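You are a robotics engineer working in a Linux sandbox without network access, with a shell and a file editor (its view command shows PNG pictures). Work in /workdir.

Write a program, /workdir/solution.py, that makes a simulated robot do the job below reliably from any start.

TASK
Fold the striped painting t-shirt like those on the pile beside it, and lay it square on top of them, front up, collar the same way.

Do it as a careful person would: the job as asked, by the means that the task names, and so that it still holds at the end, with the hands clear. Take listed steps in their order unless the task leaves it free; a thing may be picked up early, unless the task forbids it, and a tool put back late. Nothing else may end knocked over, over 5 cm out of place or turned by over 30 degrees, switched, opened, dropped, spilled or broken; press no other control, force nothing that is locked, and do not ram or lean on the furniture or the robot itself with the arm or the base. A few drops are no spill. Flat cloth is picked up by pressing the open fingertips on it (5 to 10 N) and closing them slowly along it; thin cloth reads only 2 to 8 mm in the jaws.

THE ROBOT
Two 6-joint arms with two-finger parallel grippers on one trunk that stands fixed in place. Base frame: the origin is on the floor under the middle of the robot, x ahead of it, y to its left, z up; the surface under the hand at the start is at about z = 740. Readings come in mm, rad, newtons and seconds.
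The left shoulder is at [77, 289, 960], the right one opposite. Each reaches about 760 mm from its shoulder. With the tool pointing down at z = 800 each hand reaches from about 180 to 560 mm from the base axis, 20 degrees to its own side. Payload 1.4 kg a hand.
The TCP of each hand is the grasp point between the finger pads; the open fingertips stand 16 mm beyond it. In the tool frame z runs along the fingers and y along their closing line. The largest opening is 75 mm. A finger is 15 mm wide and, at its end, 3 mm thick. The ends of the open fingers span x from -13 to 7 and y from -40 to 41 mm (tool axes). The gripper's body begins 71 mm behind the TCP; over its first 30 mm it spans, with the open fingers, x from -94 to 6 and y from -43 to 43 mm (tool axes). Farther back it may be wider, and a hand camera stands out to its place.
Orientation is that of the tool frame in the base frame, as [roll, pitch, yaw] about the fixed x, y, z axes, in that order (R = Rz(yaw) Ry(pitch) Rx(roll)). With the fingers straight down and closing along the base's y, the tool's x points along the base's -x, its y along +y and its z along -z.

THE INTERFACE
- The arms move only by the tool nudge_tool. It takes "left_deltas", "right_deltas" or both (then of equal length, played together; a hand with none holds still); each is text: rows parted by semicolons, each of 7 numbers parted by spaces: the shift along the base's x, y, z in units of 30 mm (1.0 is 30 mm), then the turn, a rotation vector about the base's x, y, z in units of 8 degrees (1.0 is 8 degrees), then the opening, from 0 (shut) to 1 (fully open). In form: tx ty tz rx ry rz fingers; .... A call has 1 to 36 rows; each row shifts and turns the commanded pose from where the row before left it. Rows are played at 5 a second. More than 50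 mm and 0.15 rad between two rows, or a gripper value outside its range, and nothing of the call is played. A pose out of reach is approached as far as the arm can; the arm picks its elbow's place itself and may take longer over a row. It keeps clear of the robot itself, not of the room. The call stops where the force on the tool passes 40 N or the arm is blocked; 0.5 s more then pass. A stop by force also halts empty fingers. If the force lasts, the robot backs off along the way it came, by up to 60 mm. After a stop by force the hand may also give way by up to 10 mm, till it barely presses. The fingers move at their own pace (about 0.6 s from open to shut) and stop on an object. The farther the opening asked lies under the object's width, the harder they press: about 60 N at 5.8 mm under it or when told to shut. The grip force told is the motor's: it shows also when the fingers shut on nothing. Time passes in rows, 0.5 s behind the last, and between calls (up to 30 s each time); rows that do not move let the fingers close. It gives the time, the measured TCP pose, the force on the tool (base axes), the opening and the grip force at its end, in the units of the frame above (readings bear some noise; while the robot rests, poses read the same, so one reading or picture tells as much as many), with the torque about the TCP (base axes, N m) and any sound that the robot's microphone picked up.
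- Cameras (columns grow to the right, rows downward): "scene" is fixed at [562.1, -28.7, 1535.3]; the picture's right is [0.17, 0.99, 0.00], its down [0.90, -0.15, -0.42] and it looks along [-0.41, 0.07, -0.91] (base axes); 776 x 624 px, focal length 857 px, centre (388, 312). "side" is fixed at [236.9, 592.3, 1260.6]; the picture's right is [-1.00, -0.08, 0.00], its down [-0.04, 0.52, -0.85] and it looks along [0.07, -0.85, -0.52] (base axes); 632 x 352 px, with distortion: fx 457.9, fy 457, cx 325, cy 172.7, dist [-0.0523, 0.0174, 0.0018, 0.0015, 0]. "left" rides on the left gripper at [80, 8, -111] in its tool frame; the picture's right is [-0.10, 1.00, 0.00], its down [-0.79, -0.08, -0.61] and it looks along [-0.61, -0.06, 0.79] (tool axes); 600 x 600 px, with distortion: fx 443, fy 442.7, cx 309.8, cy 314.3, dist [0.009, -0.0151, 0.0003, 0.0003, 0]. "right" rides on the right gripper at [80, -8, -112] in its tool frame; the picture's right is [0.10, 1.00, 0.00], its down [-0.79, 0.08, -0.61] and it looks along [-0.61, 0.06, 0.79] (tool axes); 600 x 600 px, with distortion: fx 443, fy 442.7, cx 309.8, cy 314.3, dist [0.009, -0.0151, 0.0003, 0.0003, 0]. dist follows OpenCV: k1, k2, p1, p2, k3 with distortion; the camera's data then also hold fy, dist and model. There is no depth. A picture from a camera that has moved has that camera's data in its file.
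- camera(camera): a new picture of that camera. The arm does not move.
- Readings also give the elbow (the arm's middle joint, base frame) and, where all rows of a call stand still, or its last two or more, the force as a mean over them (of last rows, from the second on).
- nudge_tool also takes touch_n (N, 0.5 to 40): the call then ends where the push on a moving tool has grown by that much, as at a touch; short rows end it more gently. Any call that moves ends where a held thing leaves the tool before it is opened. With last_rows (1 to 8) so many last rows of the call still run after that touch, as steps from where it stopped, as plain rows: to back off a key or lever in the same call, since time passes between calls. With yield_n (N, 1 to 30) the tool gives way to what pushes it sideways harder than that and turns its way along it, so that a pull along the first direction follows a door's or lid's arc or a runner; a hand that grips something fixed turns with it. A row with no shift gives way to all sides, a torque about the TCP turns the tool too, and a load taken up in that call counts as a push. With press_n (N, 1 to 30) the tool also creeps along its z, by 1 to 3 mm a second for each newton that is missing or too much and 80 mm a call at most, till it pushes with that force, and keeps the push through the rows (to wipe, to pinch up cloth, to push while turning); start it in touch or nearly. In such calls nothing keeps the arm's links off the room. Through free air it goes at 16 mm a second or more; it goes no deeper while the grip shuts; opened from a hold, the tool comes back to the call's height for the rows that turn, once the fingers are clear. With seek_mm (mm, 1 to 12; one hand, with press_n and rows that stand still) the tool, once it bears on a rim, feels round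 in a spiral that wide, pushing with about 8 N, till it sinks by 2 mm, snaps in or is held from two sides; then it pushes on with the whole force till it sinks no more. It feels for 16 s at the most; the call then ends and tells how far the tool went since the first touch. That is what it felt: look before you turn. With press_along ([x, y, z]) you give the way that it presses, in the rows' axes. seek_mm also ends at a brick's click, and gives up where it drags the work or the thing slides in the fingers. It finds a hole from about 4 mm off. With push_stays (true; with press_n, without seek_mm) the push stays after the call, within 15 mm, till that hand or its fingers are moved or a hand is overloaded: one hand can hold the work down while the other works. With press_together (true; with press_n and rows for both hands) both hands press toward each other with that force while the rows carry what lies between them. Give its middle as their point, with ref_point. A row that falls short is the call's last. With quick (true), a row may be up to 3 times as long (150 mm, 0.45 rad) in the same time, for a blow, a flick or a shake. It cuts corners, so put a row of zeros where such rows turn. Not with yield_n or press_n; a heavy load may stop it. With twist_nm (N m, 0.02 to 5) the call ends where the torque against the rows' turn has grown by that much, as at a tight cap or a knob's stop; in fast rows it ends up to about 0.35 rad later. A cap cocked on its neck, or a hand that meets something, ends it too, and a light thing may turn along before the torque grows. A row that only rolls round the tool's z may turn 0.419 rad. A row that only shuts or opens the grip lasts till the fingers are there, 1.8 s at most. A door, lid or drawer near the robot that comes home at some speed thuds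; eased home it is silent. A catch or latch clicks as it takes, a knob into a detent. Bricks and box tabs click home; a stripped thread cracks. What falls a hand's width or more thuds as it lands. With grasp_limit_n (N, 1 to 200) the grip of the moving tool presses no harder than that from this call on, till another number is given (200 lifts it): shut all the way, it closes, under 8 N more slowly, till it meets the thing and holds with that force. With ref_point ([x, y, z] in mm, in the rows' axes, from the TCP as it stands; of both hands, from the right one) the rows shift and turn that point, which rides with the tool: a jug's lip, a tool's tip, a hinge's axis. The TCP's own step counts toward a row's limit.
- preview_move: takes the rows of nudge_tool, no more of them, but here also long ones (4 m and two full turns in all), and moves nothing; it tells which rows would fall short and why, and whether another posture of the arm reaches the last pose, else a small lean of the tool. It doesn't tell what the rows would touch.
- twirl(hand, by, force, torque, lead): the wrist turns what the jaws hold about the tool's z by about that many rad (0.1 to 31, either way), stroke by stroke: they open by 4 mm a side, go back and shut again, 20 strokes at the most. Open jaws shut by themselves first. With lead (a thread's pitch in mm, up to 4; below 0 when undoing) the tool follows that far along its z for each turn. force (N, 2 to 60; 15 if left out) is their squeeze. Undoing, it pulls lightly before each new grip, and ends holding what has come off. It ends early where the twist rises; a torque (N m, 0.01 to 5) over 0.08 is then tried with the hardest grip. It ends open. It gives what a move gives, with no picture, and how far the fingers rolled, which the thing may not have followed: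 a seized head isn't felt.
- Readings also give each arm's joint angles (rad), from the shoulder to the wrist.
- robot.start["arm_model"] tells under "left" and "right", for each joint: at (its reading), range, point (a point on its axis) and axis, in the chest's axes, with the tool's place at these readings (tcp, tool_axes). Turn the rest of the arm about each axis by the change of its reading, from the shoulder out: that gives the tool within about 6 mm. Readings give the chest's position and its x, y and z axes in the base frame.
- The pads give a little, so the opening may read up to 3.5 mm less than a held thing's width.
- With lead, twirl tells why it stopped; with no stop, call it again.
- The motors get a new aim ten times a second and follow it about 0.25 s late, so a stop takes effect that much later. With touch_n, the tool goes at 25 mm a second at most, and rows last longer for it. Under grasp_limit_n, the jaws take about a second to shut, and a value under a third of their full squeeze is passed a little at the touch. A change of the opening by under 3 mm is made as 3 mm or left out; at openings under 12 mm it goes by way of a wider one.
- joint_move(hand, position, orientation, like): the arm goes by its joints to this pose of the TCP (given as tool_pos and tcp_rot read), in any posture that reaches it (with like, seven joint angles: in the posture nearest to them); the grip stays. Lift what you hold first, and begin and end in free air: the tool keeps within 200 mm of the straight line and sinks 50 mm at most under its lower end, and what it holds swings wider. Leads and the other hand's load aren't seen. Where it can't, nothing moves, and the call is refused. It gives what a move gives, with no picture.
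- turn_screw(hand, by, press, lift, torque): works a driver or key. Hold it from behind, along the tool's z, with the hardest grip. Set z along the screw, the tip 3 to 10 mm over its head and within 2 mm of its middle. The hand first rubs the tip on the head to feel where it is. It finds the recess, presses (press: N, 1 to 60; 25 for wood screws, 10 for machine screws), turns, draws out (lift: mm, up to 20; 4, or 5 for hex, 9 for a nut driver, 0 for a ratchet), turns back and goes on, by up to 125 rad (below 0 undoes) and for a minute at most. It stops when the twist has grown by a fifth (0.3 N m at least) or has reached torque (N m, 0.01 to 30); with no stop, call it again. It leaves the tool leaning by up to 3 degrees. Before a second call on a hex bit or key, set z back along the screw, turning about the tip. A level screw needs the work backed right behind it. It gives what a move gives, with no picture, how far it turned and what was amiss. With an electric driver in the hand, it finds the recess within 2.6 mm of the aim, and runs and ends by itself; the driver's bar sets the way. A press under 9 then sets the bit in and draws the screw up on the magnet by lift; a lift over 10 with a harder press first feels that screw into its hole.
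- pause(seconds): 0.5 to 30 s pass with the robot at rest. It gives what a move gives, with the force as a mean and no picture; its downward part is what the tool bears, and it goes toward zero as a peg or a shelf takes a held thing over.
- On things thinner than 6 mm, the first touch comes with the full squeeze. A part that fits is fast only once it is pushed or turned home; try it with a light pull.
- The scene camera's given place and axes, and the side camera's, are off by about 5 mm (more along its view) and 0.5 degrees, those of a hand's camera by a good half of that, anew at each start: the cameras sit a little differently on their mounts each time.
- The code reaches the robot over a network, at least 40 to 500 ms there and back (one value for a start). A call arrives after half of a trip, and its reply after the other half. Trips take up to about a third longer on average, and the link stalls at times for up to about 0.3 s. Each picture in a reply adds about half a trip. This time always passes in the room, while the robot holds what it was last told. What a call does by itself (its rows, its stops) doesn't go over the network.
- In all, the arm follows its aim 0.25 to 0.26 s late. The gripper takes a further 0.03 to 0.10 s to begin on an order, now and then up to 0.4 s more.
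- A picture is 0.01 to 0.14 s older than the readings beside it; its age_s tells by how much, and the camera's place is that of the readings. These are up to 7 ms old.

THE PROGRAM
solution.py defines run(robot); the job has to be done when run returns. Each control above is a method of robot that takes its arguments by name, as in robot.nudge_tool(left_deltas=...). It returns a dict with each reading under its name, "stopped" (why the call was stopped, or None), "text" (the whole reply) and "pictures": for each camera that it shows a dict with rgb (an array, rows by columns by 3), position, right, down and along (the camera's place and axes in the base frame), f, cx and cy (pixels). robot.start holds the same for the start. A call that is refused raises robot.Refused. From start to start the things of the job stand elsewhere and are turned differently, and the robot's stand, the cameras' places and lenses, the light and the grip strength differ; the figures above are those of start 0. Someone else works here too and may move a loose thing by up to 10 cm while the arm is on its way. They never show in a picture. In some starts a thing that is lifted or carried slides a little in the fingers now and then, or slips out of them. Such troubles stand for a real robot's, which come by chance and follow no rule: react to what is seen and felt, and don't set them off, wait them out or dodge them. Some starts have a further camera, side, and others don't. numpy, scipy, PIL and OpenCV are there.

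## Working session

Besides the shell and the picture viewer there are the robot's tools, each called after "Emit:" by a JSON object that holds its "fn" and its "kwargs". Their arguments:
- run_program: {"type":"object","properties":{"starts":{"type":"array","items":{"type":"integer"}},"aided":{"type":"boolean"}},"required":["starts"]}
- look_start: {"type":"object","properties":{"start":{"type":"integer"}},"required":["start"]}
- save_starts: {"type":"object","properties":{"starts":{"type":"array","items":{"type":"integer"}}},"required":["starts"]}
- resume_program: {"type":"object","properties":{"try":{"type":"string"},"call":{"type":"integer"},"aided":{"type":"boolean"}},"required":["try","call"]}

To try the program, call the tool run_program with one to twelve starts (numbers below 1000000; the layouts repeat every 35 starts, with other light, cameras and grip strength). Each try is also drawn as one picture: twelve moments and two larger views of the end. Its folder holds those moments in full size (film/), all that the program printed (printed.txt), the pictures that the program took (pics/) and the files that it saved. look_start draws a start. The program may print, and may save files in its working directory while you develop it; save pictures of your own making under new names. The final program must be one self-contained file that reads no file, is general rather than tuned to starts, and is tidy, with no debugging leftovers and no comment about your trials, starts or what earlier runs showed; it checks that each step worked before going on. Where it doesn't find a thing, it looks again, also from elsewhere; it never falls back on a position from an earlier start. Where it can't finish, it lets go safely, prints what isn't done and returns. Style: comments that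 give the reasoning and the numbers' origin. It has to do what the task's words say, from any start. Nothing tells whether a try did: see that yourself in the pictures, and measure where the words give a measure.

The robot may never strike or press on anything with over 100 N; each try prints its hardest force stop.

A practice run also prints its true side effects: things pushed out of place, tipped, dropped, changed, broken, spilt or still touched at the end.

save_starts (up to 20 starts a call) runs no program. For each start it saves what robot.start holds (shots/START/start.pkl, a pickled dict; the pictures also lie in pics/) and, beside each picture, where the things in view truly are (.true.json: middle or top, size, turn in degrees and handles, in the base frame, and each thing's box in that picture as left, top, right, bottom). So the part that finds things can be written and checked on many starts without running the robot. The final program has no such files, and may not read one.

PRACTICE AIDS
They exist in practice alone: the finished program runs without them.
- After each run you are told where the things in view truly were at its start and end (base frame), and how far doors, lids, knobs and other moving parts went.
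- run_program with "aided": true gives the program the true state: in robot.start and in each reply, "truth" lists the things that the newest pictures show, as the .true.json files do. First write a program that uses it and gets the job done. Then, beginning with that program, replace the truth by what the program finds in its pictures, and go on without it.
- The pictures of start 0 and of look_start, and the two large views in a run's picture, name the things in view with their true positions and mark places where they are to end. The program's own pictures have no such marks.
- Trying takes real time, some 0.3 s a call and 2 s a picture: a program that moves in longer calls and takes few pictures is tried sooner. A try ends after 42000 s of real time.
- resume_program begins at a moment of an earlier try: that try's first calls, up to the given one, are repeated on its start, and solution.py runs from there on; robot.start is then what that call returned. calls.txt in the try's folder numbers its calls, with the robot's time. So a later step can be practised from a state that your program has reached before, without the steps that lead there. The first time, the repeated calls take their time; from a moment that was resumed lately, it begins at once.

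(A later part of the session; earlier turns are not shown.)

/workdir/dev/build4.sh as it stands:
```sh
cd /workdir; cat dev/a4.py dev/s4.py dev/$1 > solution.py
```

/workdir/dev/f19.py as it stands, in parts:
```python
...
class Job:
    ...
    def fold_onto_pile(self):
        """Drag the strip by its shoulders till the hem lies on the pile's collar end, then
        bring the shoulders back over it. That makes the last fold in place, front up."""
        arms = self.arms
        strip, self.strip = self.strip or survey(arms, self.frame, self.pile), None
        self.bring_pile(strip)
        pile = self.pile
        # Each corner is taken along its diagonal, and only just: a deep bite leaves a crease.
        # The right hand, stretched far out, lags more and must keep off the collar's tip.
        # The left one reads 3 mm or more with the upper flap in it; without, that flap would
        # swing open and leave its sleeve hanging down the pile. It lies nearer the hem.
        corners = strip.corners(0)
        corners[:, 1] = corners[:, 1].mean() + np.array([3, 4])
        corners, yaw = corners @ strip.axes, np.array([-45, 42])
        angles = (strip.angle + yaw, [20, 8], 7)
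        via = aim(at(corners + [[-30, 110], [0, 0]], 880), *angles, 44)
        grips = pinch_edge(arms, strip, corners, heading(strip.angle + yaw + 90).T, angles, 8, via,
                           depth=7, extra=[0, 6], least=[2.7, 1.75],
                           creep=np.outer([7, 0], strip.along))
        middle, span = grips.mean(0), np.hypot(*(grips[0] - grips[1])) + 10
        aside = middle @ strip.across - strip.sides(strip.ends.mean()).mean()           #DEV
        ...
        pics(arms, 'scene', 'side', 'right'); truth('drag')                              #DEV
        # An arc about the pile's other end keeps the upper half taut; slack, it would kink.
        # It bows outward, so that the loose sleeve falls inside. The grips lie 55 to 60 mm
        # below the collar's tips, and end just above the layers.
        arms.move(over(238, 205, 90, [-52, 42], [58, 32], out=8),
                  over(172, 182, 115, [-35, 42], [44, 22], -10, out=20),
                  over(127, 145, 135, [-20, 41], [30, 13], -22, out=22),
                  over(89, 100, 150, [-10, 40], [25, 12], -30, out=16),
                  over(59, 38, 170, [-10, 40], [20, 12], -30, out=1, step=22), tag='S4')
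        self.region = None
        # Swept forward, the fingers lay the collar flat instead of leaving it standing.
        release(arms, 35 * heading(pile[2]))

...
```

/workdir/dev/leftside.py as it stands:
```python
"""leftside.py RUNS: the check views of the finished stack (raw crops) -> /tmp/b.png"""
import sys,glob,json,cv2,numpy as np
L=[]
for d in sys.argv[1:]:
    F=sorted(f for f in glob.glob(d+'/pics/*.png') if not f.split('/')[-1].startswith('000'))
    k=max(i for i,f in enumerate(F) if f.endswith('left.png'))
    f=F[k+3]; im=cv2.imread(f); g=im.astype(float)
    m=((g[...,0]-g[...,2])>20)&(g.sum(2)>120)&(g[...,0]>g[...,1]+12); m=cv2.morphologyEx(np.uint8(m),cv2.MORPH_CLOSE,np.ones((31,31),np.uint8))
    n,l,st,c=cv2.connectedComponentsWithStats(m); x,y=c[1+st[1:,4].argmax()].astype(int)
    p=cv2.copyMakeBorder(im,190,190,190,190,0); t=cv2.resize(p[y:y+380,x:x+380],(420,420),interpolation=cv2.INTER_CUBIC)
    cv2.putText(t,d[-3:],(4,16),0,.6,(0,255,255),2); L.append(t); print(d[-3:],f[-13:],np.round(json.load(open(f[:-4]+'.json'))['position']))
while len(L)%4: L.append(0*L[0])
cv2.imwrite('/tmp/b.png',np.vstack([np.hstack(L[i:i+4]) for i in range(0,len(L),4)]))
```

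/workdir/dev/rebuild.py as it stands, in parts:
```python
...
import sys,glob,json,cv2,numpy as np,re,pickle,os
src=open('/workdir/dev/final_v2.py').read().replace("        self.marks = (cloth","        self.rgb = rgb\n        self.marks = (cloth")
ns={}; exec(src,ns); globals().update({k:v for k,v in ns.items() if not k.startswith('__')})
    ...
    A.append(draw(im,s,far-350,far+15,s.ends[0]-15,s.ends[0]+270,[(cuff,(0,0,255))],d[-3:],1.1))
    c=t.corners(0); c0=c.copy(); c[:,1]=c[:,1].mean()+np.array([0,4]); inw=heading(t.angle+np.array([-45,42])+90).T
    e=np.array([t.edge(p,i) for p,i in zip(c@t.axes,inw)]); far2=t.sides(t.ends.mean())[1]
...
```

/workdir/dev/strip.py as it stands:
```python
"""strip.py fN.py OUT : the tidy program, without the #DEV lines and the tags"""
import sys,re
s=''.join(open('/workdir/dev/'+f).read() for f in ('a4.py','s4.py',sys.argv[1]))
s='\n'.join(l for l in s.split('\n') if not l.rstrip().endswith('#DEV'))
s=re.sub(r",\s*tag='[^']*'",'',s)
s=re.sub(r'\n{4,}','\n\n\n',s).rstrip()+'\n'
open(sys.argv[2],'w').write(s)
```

View /tmp/c.png

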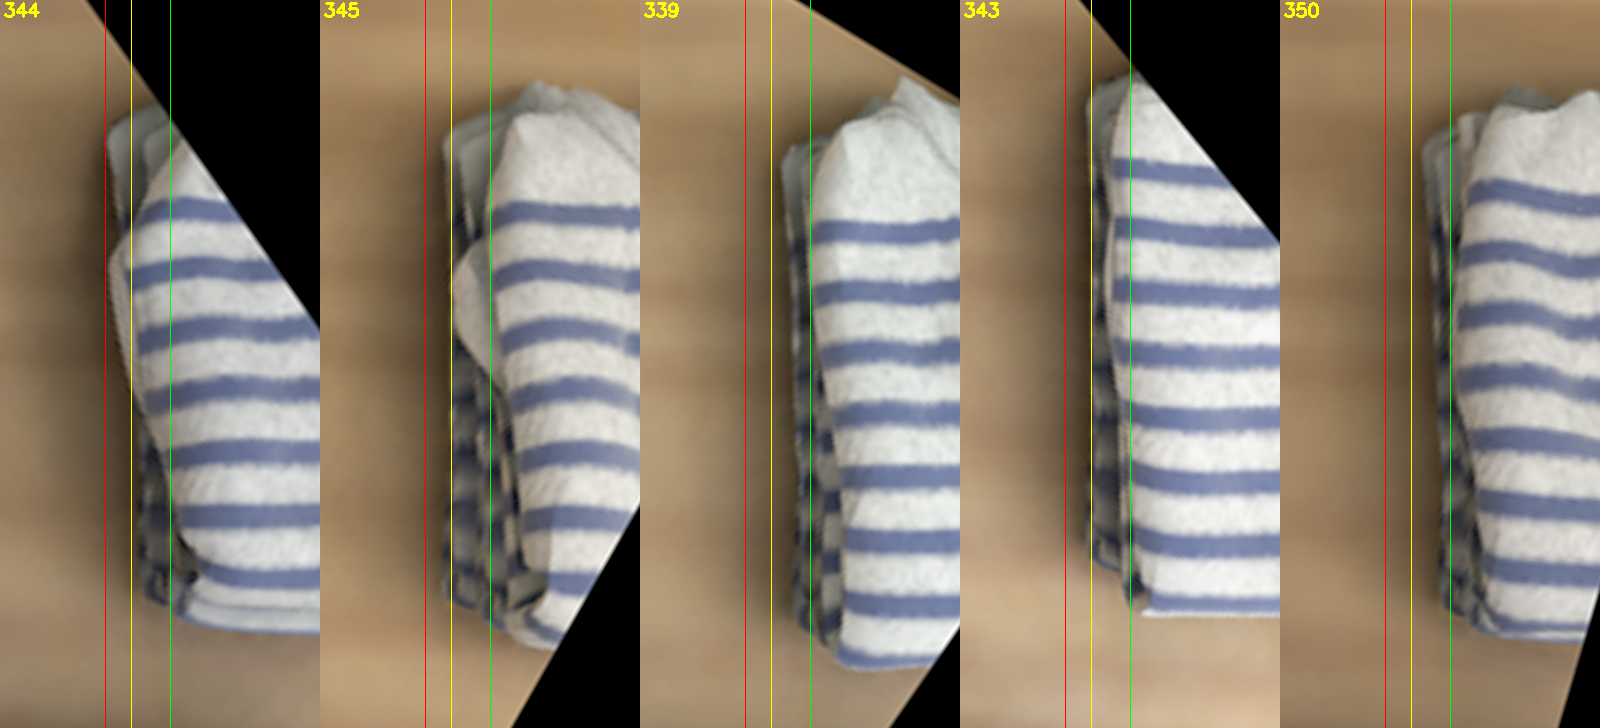

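```bash
cd /workdir && sed -i 's/final_v2/final_v3/; s/np.array(\[0,4\])/np.array([3,4])/' dev/rebuild.py && python3 dev/rebuild.py runs/036_* 2>&1 | tail -13; python3 - <<'E'
import glob,re
for d in sorted(glob.glob('/workdir/runs/036_*')):
    F=sorted(f.split('/')[-1] for f in glob.glob(d+'/pics/*.png')); k=max(i for i,f in enumerate(F) if f.endswith('left.png'))
    print(d[-3:],'calls between the shoulder look and the hem look:',int(F[k+2][:3])-int(F[k+1][:3])-1)
E
python3 dev/h18.py 'runs/03[15]_*' 2>/dev/null | tail -45
```

```text
339 cuff [-331.1  111. ] hemw 245 | cornersY [15.8 15.4] moved [6. 8.] widths [175.2 176.  180.2 181.6 179.6] near [174, 174, 174, 174, 174, 174]
340 cuff [-328.6  134. ] hemw 253 | cornersY [14.4 16.7] moved [13.  5.] widths [174.6 161.4 161.2 164.3 170.8] near [171, 173, 174, 174, 170, 163]
341 cuff [-325.5  133.6] hemw 249 | cornersY [13.3 18.9] moved [4. 7.] widths [173.8 162.1 165.4 168.7 171.5] near [172, 172, 172, 170, 166, 165]
342 cuff [-324.6  134.4] hemw 243 | cornersY [26.7 17.7] moved [11.  5.] widths [182.4 169.8 160.4 168.7 171.9] near [177, 183, 184, 183, 180, 174]
343 cuff [-322.8  116.7] hemw 237 | cornersY [27.8 15.8] moved [12.  6.] widths [186.7 180.4 179.7 182.  182.4] near [179, 184, 184, 184, 182, 182]
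344 cuff [-331.2  128.7] hemw 252 | cornersY [18.1 19.1] moved [11.  8.] widths [176.9 168.3 168.7 171.1 173.7] near [170, 173, 175, 175, 170, 167]
345 cuff [-327.   119.6] hemw 240 | cornersY [22.6 17.6] moved [9. 4.] widths [180.1 175.3 176.1 177.3 176.9] near [174, 178, 178, 177, 175, 173]
346 cuff [-331.9  127. ] hemw 248 | cornersY [15.3 15.4] moved [8. 6.] widths [179.6 169.1 168.3 171.4 169.5] near [180, 181, 181, 180, 175, 173]
347 cuff [-326.3  135.4] hemw 253 | cornersY [21.8 14.1] moved [10.  6.] widths [183.5 168.7 162.8 169.3 171.6] near [175, 179, 179, 179, 175, 167]
348 cuff [-332.   119.1] hemw 244 | cornersY [18.  17.1] moved [5. 6.] widths [183.6 176.6 178.  177.5 170.2] near [182, 183, 183, 182, 179, 178]
349 cuff [-327.3  111. ] hemw 247 | cornersY [19.6 16. ] moved [7. 9.] widths [178.5 177.1 177.1 182.4 181.4] near [177, 178, 178, 178, 178, 178]
350 cuff [-328.2  112. ] hemw 247 | cornersY [15.6 14.1] moved [8. 8.] widths [176.3 175.5 177.9 179.2 174.8] near [176, 177, 177, 175, 175, 174]
339 calls between the shoulder look and the hem look: 5
340 calls between the shoulder look and the hem look: 6
341 calls between the shoulder look and the hem look: 5
342 calls between the shoulder look and the hem look: 5
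343 calls between the shoulder look and the hem look: 5
344 calls between the shoulder look and the hem look: 7
345 calls between the shoulder look and the hem look: 4
346 calls between the shoulder look and the hem look: 5
347 calls between the shoulder look and the hem look: 8
348 calls between the shoulder look and the hem look: 4
349 calls between the shoulder look and the hem look: 5
350 calls between the shoulder look and the hem look: 5
           wL    wR   len  span aside  skew  late swing    oX    oY    oA  pitR pileX seenA seenB seenR   wid    cA    cB    nA    nB    hA    hB  back right front  left
031 184   3.3   3.1   398   137     2    -9    10     9    -4    13     4    23   451    -2    -4     2   178    -5     2   103    -4    88    20     2    -4     5     6
035 184   3.5   2.9   392   139    -3    -2     9    -1   -11    13     3    25   458    -3    -6     3   169     0     5   109     9    92    14     4     5     5     6
031 229   2.2   2.6   386   144    -3    -6    16    -8     3    -7     3    22   446    -2    -6     2   170    -1    -1    97     3   104     7     6    -4    -2    16
035 229   3.0   1.9   396   144    -1    -5     8    -7     3   -13     3    19   434    -3    -6     1   174    -9    -1   103     5    83    -0     3    -6     1    -0
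031 237   2.9   2.2   400   143    -1    -7    14    -9     0    -8     2    15   424    -5    -3     1   178    -7    -4    35    -3    86   -13     7    -9   -18     2
035 237   2.9   3.2   384   150   -11    -4    11   -15    -2    -6     2    18   448    -4    -4     1   165     7    -4   105     7    99    -5     8    -8     9     7
035 239   3.0   3.0   381   141    -2    18     5   -12    -7    -4     1    21   420    -6    -2     2   170    -3     0   104     4    92     1     6    -9     6    12
035 284   4.4   4.2   391   149    -2    -0    12     6    -0    -2     0    17   434     3    -6     2   178     1     3   105    -7    91    19     5    -8     9    12
031 287   3.8   2.7   393   153    -2     1     3     5    -5    -2     2    14   417     1    -5     2   180     4     9   109     7    92    17     6    -2     1    19
035 287   3.4   2.5   399   143     0    -3    -2     2    -3     1     3    12   410     1    -5     2   180     0    12   111     7    88    27     7    10    12    15
031 316   3.0   3.0   387   147   -10    -4    11   -14    -5     3     3    21   438    -3    -4     2   166     6    -5   106     7   104     8     6    -6     8     6
035 316   2.8   2.1   394   142    -5    -6     3    -8     2    -7     3    20   436    -4    -4     1   170     2    -4   107    -3    97    -2     7    -8     6     0
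035 319   2.8   4.2   391   128     0    -1    11    -1    -2     0     1    17   442    -2    -4     2   160    -3     1   110    13    79    -7     5    -8     3    20
031 323   4.2   2.8   396   147    -1    -5     0     7    -5    -0     1    16   430     1    -4     2   180    -3    -3   115    -1    81     7     6   -11     8     5
035 331   3.6   2.9   388   131    -5   -25     5    -5     1    -3     2    21   452    -2    -8     2   163     1    11    77    -4    89    36     5    -1    -4    16
035 333   5.2   4.2   379   150    -7     3    11   -21     6    -2     2    21   442     3    -7     2   164    12    -0   125     6    91    -0     4    -6    22     5
035 334   3.0   3.0   398   141     1    -8    11   -10     2    -6     3    18   428     1    -5     2   177     3    -3   106     3    93     5     5    -6     6    -4
031 501   3.0   2.5   402   142    -0    -5    -1    -0    -2    -3     3    18   431    -3    -4     2   174   -10    -2   103     2    74     2    -1    -6     3     0
031 502   3.5   2.1   398   140     1    -3    -1   -13     4   -10     4    17   423    -1    -7     2   174   -11    -4   102    -1    74     4    -1    -9    -1     2
031 503   6.1   4.5   388   151    -3    -0    10    -8    -1    -1     2    22   435    -1    -4     2   176     5    -3   110   -11    96    -4     6   -11    14     8
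031 504   3.4   2.0   403   138     2    -6    -3    -5     1     7     3    17   421     2    -6     2   176   -11     2   102     1    72     9    -0    -3     4    10
031 505   3.2   3.0   392   143     3    -7     3     0    -0   -12     2    17   426     1    -5     2   183     9    -3    33   -14   106     6     7    -7    -5     5
031 506   2.0   2.2   400   139     2   -15    17    -1     4    -6     4    22   442    -3    -7     2   174   -16    -3    80    -0    94    11    -2    -7    -9    10
035 506   3.9   2.8   393   136    -2    -4    10     4     4   -12    -0    21   437     1    -7     2   168    -3     1    96    13    90    -0     4    -7     1    13
mean        3     3   393   142    -2    -4     7    -4    -1    -3     2    19   434    -1    -5     2   173    -1     0    98     2    90     7     4    -5     4     8
std       0.9   0.7   6.4   6.0   3.5   7.2   5.7   7.6   4.0   6.6   1.1   3.1  11.8   2.4   1.5   0.4   6.1   6.8   4.8  21.5   6.7   9.1  11.1   2.8   4.6   7.8   6.4
cA len -0.70 wR 0.60 aside -0.58 span 0.47 wL 0.44
cB seenR 0.45 swing 0.43 oY 0.36 seenA 0.31 late -0.28
nA oY 0.39 skew 0.39 wL 0.32 aside -0.31 wid -0.30
nB wid -0.53 skew 0.29 aside -0.29 oA -0.24 wL -0.24
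hA len -0.56 late 0.51 aside -0.44 span 0.37 pitR 0.36
hB swing 0.45 seenR 0.42 skew -0.41 oY 0.39 seenB -0.35
back len -0.52 oA -0.49 seenB 0.47 aside -0.47 wR 0.34
right oY 0.42 seenR 0.42 oX -0.31 oA 0.29 seenB -0.27
front wL 0.58 wR 0.57 skew 0.45 len -0.45 aside -0.40
left oA -0.43 seenR 0.38 swing 0.32 len -0.30 wR 0.29
```

View /tmp/b.png

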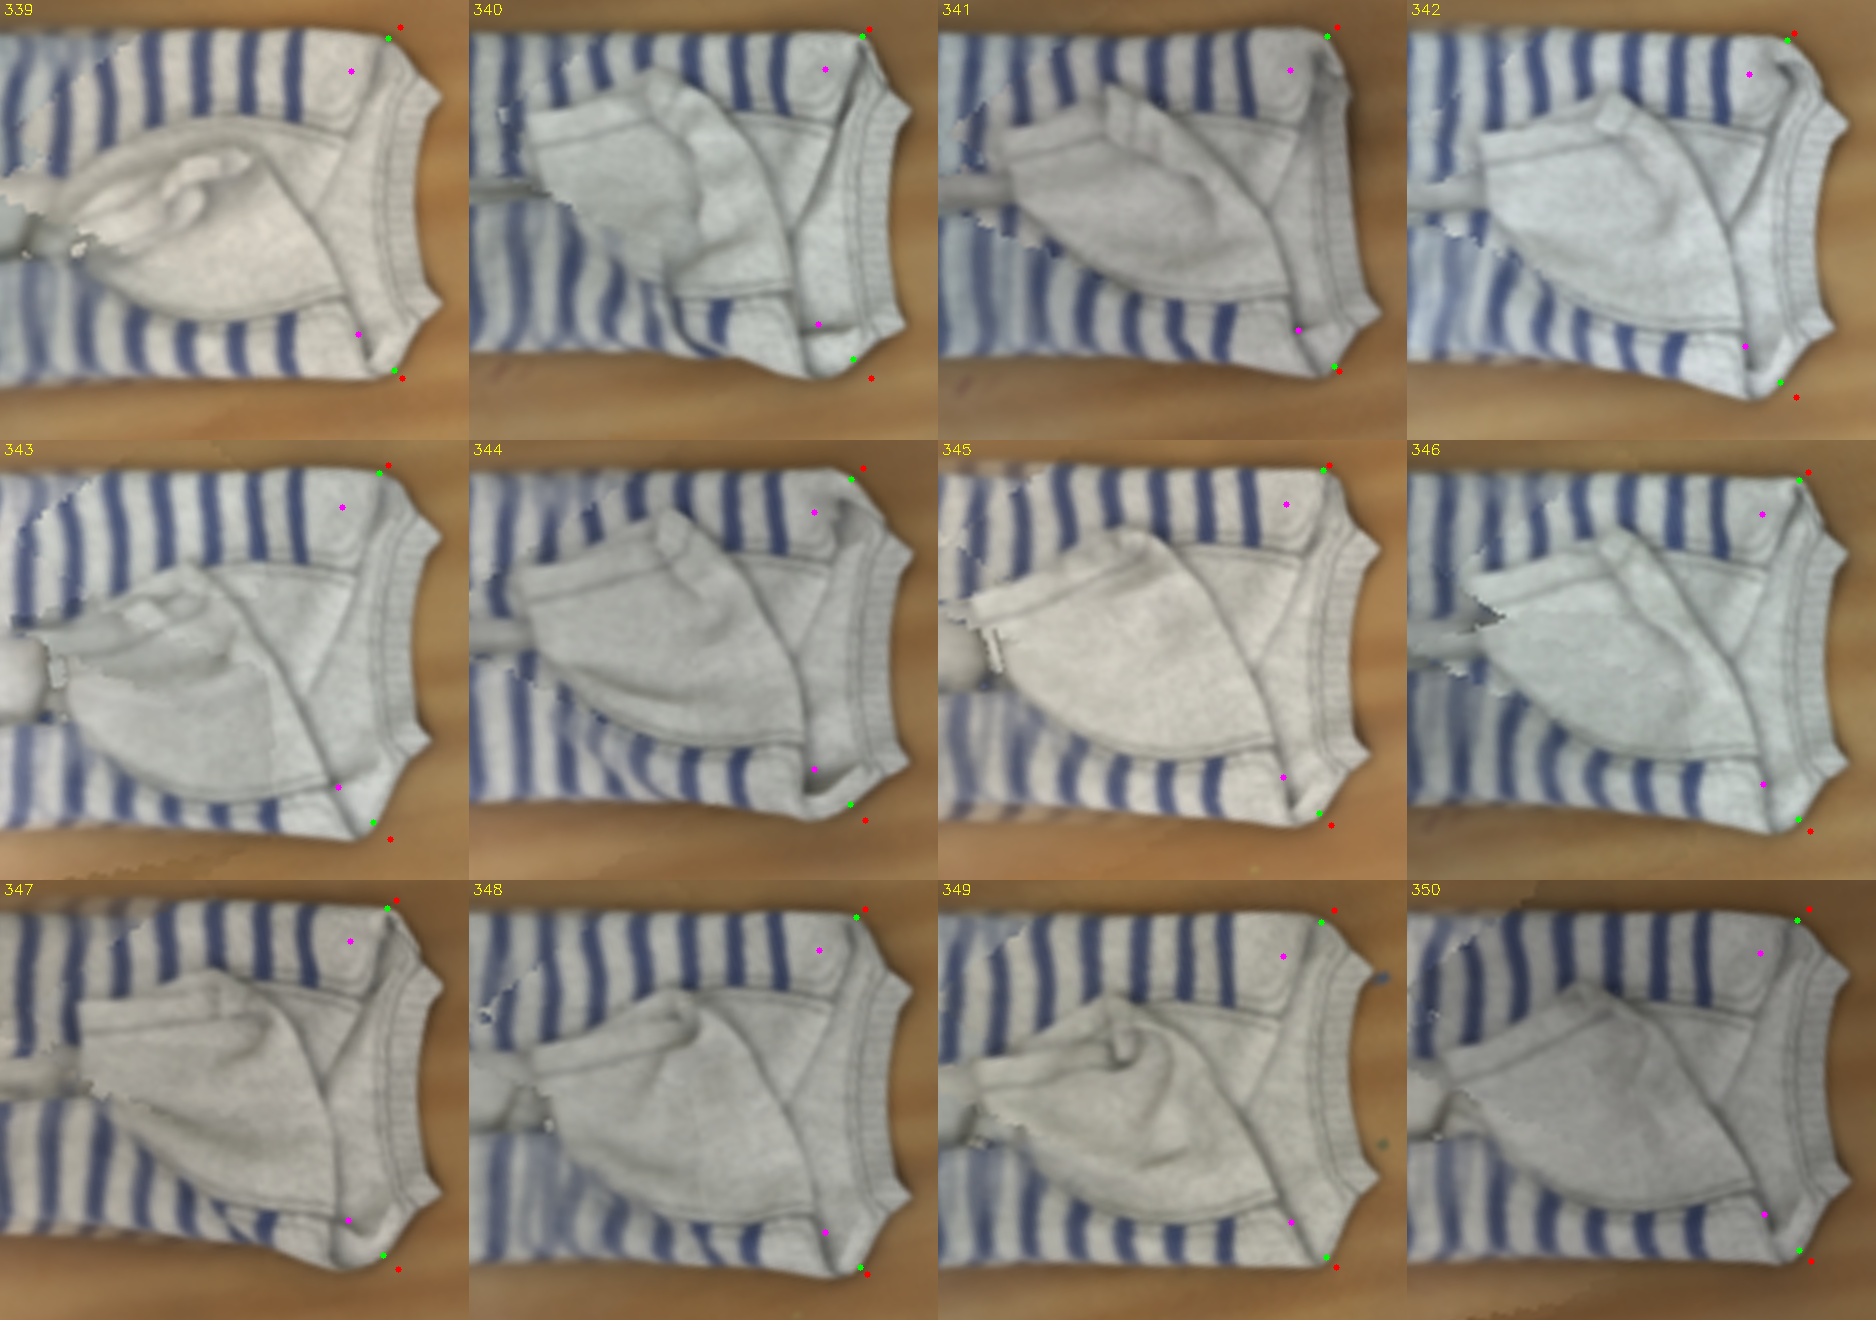

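```bash
cd /workdir && cp dev/f19.py dev/f20.py && python3 - <<'E'
p='dev/f20.py'; t=open(p).read()
def rep(a,b):
    global t
    assert t.count(a)==1,a
    t=t.replace(a,b)
rep("""        # The left one reads 3 mm or more with the upper flap in it; without, that flap would
        # swing open and leave its sleeve hanging down the pile. It lies nearer the hem.
""","""        # The left one must take the upper flap too, which begins 40 to 55 mm from the collar's
        # tips, and then reads 3 mm. Loose, the flap would hang its sleeve down the pile.
""")
rep("corners[:, 1].mean() + np.array([3, 4])","corners[:, 1].mean() + np.array([7, 4])")
rep("-30, out=1, step=22)","-30, out=3, step=22)")
open(p,'w').write(t)
E
bash dev/build4.sh f20.py && python3 dev/dry3.py 2,22,13 '!!|FAILED|TROUBLE' 2>/dev/null | tail; python3 dev/strip.py f20.py solution.py && cp solution.py dev/final_v4.py && awk 'length>100' solution.py | wc -l; diff dev/final_v3.py solution.py; python3 -c "import ast;ast.parse(open('solution.py').read())"; grep -n -E '#DEV|DRY|open\(|pickle|imwrite|truth|log\(' solution.py
```

```text
2 time 220 cpu 8.5
In doubt: the collar is curled, or it lies a little far back.
22 time 232 cpu 9.3
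13 time 240 cpu 9.6
0
1129,1130c1129,1130
<         # The left one reads 3 mm or more with the upper flap in it; without, that flap would
<         # swing open and leave its sleeve hanging down the pile. It lies nearer the hem.
---
>         # The left one must take the upper flap too, which begins 40 to 55 mm from the collar's
>         # tips, and then reads 3 mm. Loose, the flap would hang its sleeve down the pile.
1132c1132
<         corners[:, 1] = corners[:, 1].mean() + np.array([3, 4])
---
>         corners[:, 1] = corners[:, 1].mean() + np.array([7, 4])
1178c1178
<                   over(59, 38, 170, [-10, 40], [20, 12], -30, out=1, step=22))
---
>                   over(59, 38, 170, [-10, 40], [20, 12], -30, out=3, step=22))
```

Emit:
{"fn": "run_program", "kwargs": {"starts": [351,352,353,354,355,356,357,358,359,360,361,362]}}

```text
start 351: the program ran to its end; ended at 223 s after 148 calls; force stops 0; side effects: none; picture: runs/037_start351/film.png
truly, at the start (base frame, mm): striped t-shirt middle [411.0, -8.0, 742.0], its own corners (two of the hem, then the upper outer ends) [[177.0, 155.0, 742.0], [183.0, -178.0, 742.0], [530.0, -258.0, 743.0], [521.0, 247.0, 743.0]], the middle of its top edge [614.0, -4.0, 742.0], 100% lying open; folded striped t-shirt middle [330.0, -425.0, 771.0], turned -89.0 degrees; folded striped t-shirt middle [340.0, -421.0, 750.0], turned -91.0 degrees
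truly, at the end (base frame, mm): striped t-shirt middle [320.0, -418.0, 796.0], its own corners (two of the hem, then the upper outer ends) [[410.0, -369.0, 792.0], [402.0, -403.0, 791.0], [341.0, -381.0, 816.0], [344.0, -419.0, 788.0]], the middle of its top edge [424.0, -428.0, 787.0], 27% lying open; folded striped t-shirt middle [322.0, -424.0, 771.0], turned -90.0 degrees; folded striped t-shirt middle [333.0, -427.0, 750.0], turned -92.0 degrees

start 352: the program ran to its end; ended at 221 s after 150 calls; force stops 0; side effects: none; picture: runs/037_start352/film.png
truly, at the start (base frame, mm): striped t-shirt middle [430.0, 9.0, 742.0], its own corners (two of the hem, then the upper outer ends) [[232.0, 214.0, 742.0], [172.0, -113.0, 742.0], [497.0, -260.0, 743.0], [588.0, 236.0, 743.0]], the middle of its top edge [630.0, -28.0, 742.0], 100% lying open; folded striped t-shirt middle [330.0, -475.0, 771.0], turned -89.0 degrees; folded striped t-shirt middle [340.0, -471.0, 750.0], turned -91.0 degrees
truly, at the end (base frame, mm): striped t-shirt middle [322.0, -477.0, 796.0], its own corners (two of the hem, then the upper outer ends) [[417.0, -451.0, 793.0], [413.0, -496.0, 789.0], [268.0, -494.0, 793.0], [368.0, -417.0, 795.0]], the middle of its top edge [435.0, -470.0, 785.0], 28% lying open; folded striped t-shirt middle [342.0, -474.0, 771.0], turned -91.0 degrees; folded striped t-shirt middle [354.0, -479.0, 750.0], turned -92.0 degrees

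start 353: the program ran to its end; ended at 237 s after 159 calls; force stops 0; side effects: none; picture: runs/037_start353/film.png
truly, at the start (base frame, mm): striped t-shirt middle [484.0, -62.0, 742.0], its own corners (two of the hem, then the upper outer ends) [[239.0, 83.0, 742.0], [268.0, -249.0, 742.0], [621.0, -304.0, 743.0], [576.0, 199.0, 743.0]], the middle of its top edge [686.0, -44.0, 742.0], 100% lying open; folded striped t-shirt middle [380.0, -475.0, 771.0], turned -89.0 degrees; folded striped t-shirt middle [390.0, -471.0, 750.0], turned -91.0 degrees
truly, at the end (base frame, mm): striped t-shirt middle [397.0, -476.0, 794.0], its own corners (two of the hem, then the upper outer ends) [[503.0, -464.0, 792.0], [507.0, -499.0, 794.0], [412.0, -433.0, 806.0], [413.0, -379.0, 786.0]], the middle of its top edge [496.0, -482.0, 799.0], 27% lying open; folded striped t-shirt middle [387.0, -474.0, 771.0], turned -91.0 degrees; folded striped t-shirt middle [401.0, -478.0, 750.0], turned -91.0 degrees

start 354: the program ran to its end; ended at 295 s after 159 calls; force stops 0; side effects: none; picture: runs/037_start354/film.png
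truly, at the start (base frame, mm): striped t-shirt middle [473.0, 106.0, 742.0], its own corners (two of the hem, then the upper outer ends) [[222.0, 242.0, 742.0], [265.0, -89.0, 742.0], [619.0, -130.0, 743.0], [555.0, 371.0, 743.0]], the middle of its top edge [674.0, 132.0, 742.0], 100% lying open; folded striped t-shirt middle [330.0, -375.0, 771.0], turned -89.0 degrees; folded striped t-shirt middle [340.0, -371.0, 750.0], turned -91.0 degrees
truly, at the end (base frame, mm): striped t-shirt middle [332.0, -390.0, 793.0], its own corners (two of the hem, then the upper outer ends) [[411.0, -386.0, 800.0], [411.0, -432.0, 789.0], [376.0, -338.0, 800.0], [370.0, -373.0, 790.0]], the middle of its top edge [438.0, -375.0, 784.0], 29% lying open; folded striped t-shirt middle [331.0, -375.0, 771.0], turned -92.0 degrees; folded striped t-shirt middle [346.0, -379.0, 750.0], turned -91.0 degrees

start 355: the program ran to its end; ended at 521 s after 272 calls; force stops 1, the hardest at 40 N; side effects: tee pile was pushed out of place; picture: runs/037_start355/film.png
truly, at the start (base frame, mm): striped t-shirt middle [455.0, 38.0, 742.0], its own corners (two of the hem, then the upper outer ends) [[176.0, 98.0, 742.0], [308.0, -207.0, 742.0], [660.0, -148.0, 743.0], [460.0, 315.0, 743.0]], the middle of its top edge [641.0, 118.0, 742.0], 100% lying open; folded striped t-shirt middle [330.0, -425.0, 771.0], turned -89.0 degrees; folded striped t-shirt middle [340.0, -421.0, 750.0], turned -91.0 degrees
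truly, at the end (base frame, mm): striped t-shirt middle [368.0, -209.0, 795.0], its own corners (two of the hem, then the upper outer ends) [[458.0, -191.0, 791.0], [458.0, -217.0, 796.0], [395.0, -158.0, 804.0], [413.0, -166.0, 791.0]], the middle of its top edge [473.0, -198.0, 791.0], 27% lying open; folded striped t-shirt middle [366.0, -203.0, 771.0], turned -86.0 degrees; folded striped t-shirt middle [391.0, -198.0, 750.0], turned -84.0 degrees
Not done: the pile is not put back (it stays out of place).

start 356: the program ran to its end; ended at 235 s after 167 calls; force stops 0; side effects: none; picture: runs/037_start356/film.png
truly, at the start (base frame, mm): striped t-shirt middle [442.0, 68.0, 742.0], its own corners (two of the hem, then the upper outer ends) [[208.0, 232.0, 742.0], [213.0, -101.0, 742.0], [560.0, -183.0, 743.0], [554.0, 322.0, 743.0]], the middle of its top edge [645.0, 71.0, 742.0], 100% lying open; folded striped t-shirt middle [330.0, -325.0, 771.0], turned -89.0 degrees; folded striped t-shirt middle [340.0, -321.0, 750.0], turned -91.0 degrees
truly, at the end (base frame, mm): striped t-shirt middle [322.0, -317.0, 793.0], its own corners (two of the hem, then the upper outer ends) [[399.0, -276.0, 793.0], [386.0, -319.0, 787.0], [396.0, -301.0, 793.0], [366.0, -283.0, 792.0]], the middle of its top edge [437.0, -323.0, 783.0], 30% lying open; folded striped t-shirt middle [338.0, -326.0, 771.0], turned -89.0 degrees; folded striped t-shirt middle [349.0, -329.0, 750.0], turned -91.0 degrees
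Not done: the shirt is not folded square on the pile (it stands out over the pile's edge by 30 mm).

start 357: the program ran to its end; ended at 372 s after 218 calls; force stops 1, the hardest at 40 N; side effects: none; picture: runs/037_start357/film.png
truly, at the start (base frame, mm): striped t-shirt middle [446.0, 98.0, 742.0], its own corners (two of the hem, then the upper outer ends) [[186.0, 215.0, 742.0], [252.0, -111.0, 742.0], [609.0, -126.0, 743.0], [508.0, 369.0, 743.0]], the middle of its top edge [645.0, 139.0, 742.0], 100% lying open; folded striped t-shirt middle [330.0, -375.0, 771.0], turned -89.0 degrees; folded striped t-shirt middle [340.0, -371.0, 750.0], turned -91.0 degrees
truly, at the end (base frame, mm): striped t-shirt middle [335.0, -369.0, 794.0], its own corners (two of the hem, then the upper outer ends) [[417.0, -327.0, 792.0], [423.0, -383.0, 790.0], [369.0, -343.0, 801.0], [386.0, -362.0, 791.0]], the middle of its top edge [447.0, -393.0, 783.0], 29% lying open; folded striped t-shirt middle [338.0, -373.0, 771.0], turned -91.0 degrees; folded striped t-shirt middle [356.0, -365.0, 750.0], turned -87.0 degrees

start 358: the program ran to its end; ended at 238 s after 161 calls; force stops 0; side effects: none; picture: runs/037_start358/film.png
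truly, at the start (base frame, mm): striped t-shirt middle [457.0, 64.0, 742.0], its own corners (two of the hem, then the upper outer ends) [[220.0, 223.0, 742.0], [232.0, -110.0, 742.0], [581.0, -184.0, 743.0], [563.0, 320.0, 743.0]], the middle of its top edge [660.0, 71.0, 742.0], 100% lying open; folded striped t-shirt middle [330.0, -425.0, 771.0], turned -89.0 degrees; folded striped t-shirt middle [340.0, -421.0, 750.0], turned -91.0 degrees
truly, at the end (base frame, mm): striped t-shirt middle [342.0, -425.0, 794.0], its own corners (two of the hem, then the upper outer ends) [[425.0, -386.0, 792.0], [419.0, -446.0, 788.0], [373.0, -372.0, 803.0], [397.0, -396.0, 790.0]], the middle of its top edge [453.0, -423.0, 783.0], 28% lying open; folded striped t-shirt middle [345.0, -426.0, 771.0], turned -88.0 degrees; folded striped t-shirt middle [356.0, -429.0, 750.0], turned -91.0 degrees

start 359: the program ran to its end; ended at 250 s after 172 calls; force stops 0; side effects: none; picture: runs/037_start359/film.png
truly, at the start (base frame, mm): striped t-shirt middle [528.0, 93.0, 742.0], its own corners (two of the hem, then the upper outer ends) [[302.0, 267.0, 742.0], [291.0, -66.0, 742.0], [635.0, -163.0, 743.0], [651.0, 342.0, 743.0]], the middle of its top edge [731.0, 87.0, 742.0], 100% lying open; folded striped t-shirt middle [430.0, -325.0, 771.0], turned -89.0 degrees; folded striped t-shirt middle [440.0, -320.0, 750.0], turned -91.0 degrees
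truly, at the end (base frame, mm): striped t-shirt middle [417.0, -325.0, 794.0], its own corners (two of the hem, then the upper outer ends) [[502.0, -297.0, 792.0], [507.0, -342.0, 789.0], [423.0, -284.0, 809.0], [470.0, -281.0, 791.0]], the middle of its top edge [532.0, -329.0, 784.0], 28% lying open; folded striped t-shirt middle [429.0, -323.0, 771.0], turned -91.0 degrees; folded striped t-shirt middle [439.0, -328.0, 750.0], turned -91.0 degrees

start 360: the program ran to its end; ended at 277 s after 167 calls; force stops 0; side effects: none; picture: runs/037_start360/film.png
truly, at the start (base frame, mm): striped t-shirt middle [509.0, -4.0, 742.0], its own corners (two of the hem, then the upper outer ends) [[289.0, 177.0, 742.0], [267.0, -155.0, 742.0], [606.0, -264.0, 743.0], [641.0, 240.0, 743.0]], the middle of its top edge [712.0, -18.0, 742.0], 100% lying open; folded striped t-shirt middle [380.0, -475.0, 771.0], turned -89.0 degrees; folded striped t-shirt middle [390.0, -471.0, 750.0], turned -91.0 degrees
truly, at the end (base frame, mm): striped t-shirt middle [387.0, -473.0, 793.0], its own corners (two of the hem, then the upper outer ends) [[467.0, -444.0, 792.0], [466.0, -502.0, 789.0], [446.0, -453.0, 798.0], [429.0, -445.0, 794.0]], the middle of its top edge [498.0, -476.0, 783.0], 32% lying open; folded striped t-shirt middle [398.0, -468.0, 771.0], turned -88.0 degrees; folded striped t-shirt middle [412.0, -462.0, 750.0], turned -86.0 degrees

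start 361: the program ran to its end; ended at 239 s after 161 calls; force stops 0; side effects: none; picture: runs/037_start361/film.png
truly, at the start (base frame, mm): striped t-shirt middle [466.0, 78.0, 742.0], its own corners (two of the hem, then the upper outer ends) [[227.0, 234.0, 742.0], [243.0, -99.0, 742.0], [593.0, -168.0, 743.0], [569.0, 336.0, 743.0]], the middle of its top edge [669.0, 88.0, 742.0], 100% lying open; folded striped t-shirt middle [330.0, -375.0, 771.0], turned -89.0 degrees; folded striped t-shirt middle [340.0, -371.0, 750.0], turned -91.0 degrees
truly, at the end (base frame, mm): striped t-shirt middle [329.0, -383.0, 794.0], its own corners (two of the hem, then the upper outer ends) [[416.0, -377.0, 794.0], [415.0, -400.0, 795.0], [348.0, -320.0, 800.0], [396.0, -368.0, 791.0]], the middle of its top edge [440.0, -381.0, 783.0], 27% lying open; folded striped t-shirt middle [345.0, -378.0, 771.0], turned -92.0 degrees; folded striped t-shirt middle [359.0, -381.0, 750.0], turned -91.0 degrees

start 362: the program ran to its end; ended at 259 s after 156 calls; force stops 0; side effects: none; picture: runs/037_start362/film.png
truly, at the start (base frame, mm): striped t-shirt middle [462.0, 99.0, 742.0], its own corners (two of the hem, then the upper outer ends) [[251.0, 291.0, 742.0], [213.0, -40.0, 742.0], [548.0, -164.0, 743.0], [605.0, 337.0, 743.0]], the middle of its top edge [664.0, 77.0, 742.0], 100% lying open; folded striped t-shirt middle [330.0, -375.0, 771.0], turned -89.0 degrees; folded striped t-shirt middle [340.0, -371.0, 750.0], turned -91.0 degrees
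truly, at the end (base frame, mm): striped t-shirt middle [323.0, -370.0, 794.0], its own corners (two of the hem, then the upper outer ends) [[404.0, -349.0, 793.0], [406.0, -386.0, 789.0], [377.0, -339.0, 803.0], [353.0, -353.0, 792.0]], the middle of its top edge [434.0, -385.0, 783.0], 30% lying open; folded striped t-shirt middle [335.0, -374.0, 771.0], turned -90.0 degrees; folded striped t-shirt middle [348.0, -377.0, 750.0], turned -91.0 degrees
```

```bash
cd /workdir && echo '{"351":[322,-424,-90],"352":[342,-474,-91],"353":[387,-474,-91],"354":[331,-375,-92],"355":[366,-203,-86],"356":[338,-326,-89],"357":[338,-373,-91],"358":[345,-426,-88],"359":[429,-323,-91],"360":[398,-468,-88],"361":[345,-378,-92],"362":[335,-374,-90]}' > /tmp/end.json; python3 dev/measure.py runs/037_* 2>&1 | tail -14; python3 dev/leftside.py runs/037_* >/dev/null
```

```text
351 size 223 x 193 widths [140. 188. 188.] | beyond edge: collar +4 fold -11 left +7 right -3
352 size 226 x 204 widths [186. 200. 152.] | beyond edge: collar -11 fold +8 left +9 right +6
353 size 229 x 202 widths [186. 192. 194.] | beyond edge: collar +13 fold -13 left +5 right +8
354 size 228 x 211 widths [189. 197. 199.] | beyond edge: collar +9 fold -10 left +0 right +21
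355 size 229 x 206 widths [180. 190. 198.] | beyond edge: collar +5 fold -5 left +9 right +8
356 size 236 x 214 widths [150. 212. 188.] | beyond edge: collar -4 fold +12 left +24 right +2
357 size 225 x 217 widths [208. 214. 188.] | beyond edge: collar -0 fold -4 left +18 right +10
358 size 229 x 199 widths [188. 196. 190.] | beyond edge: collar +6 fold -6 left +9 right +0
359 size 230 x 201 widths [192. 196. 190.] | beyond edge: collar +0 fold +1 left +4 right +8
360 size 231 x 218 widths [204. 218. 124.] | beyond edge: collar -7 fold +10 left +17 right +11
361 size 233 x 198 widths [181. 189. 184.] | beyond edge: collar -5 fold +9 left +0 right +9
362 size 229 x 212 widths [202. 210. 200.] | beyond edge: collar -4 fold +5 left +15 right +8
```

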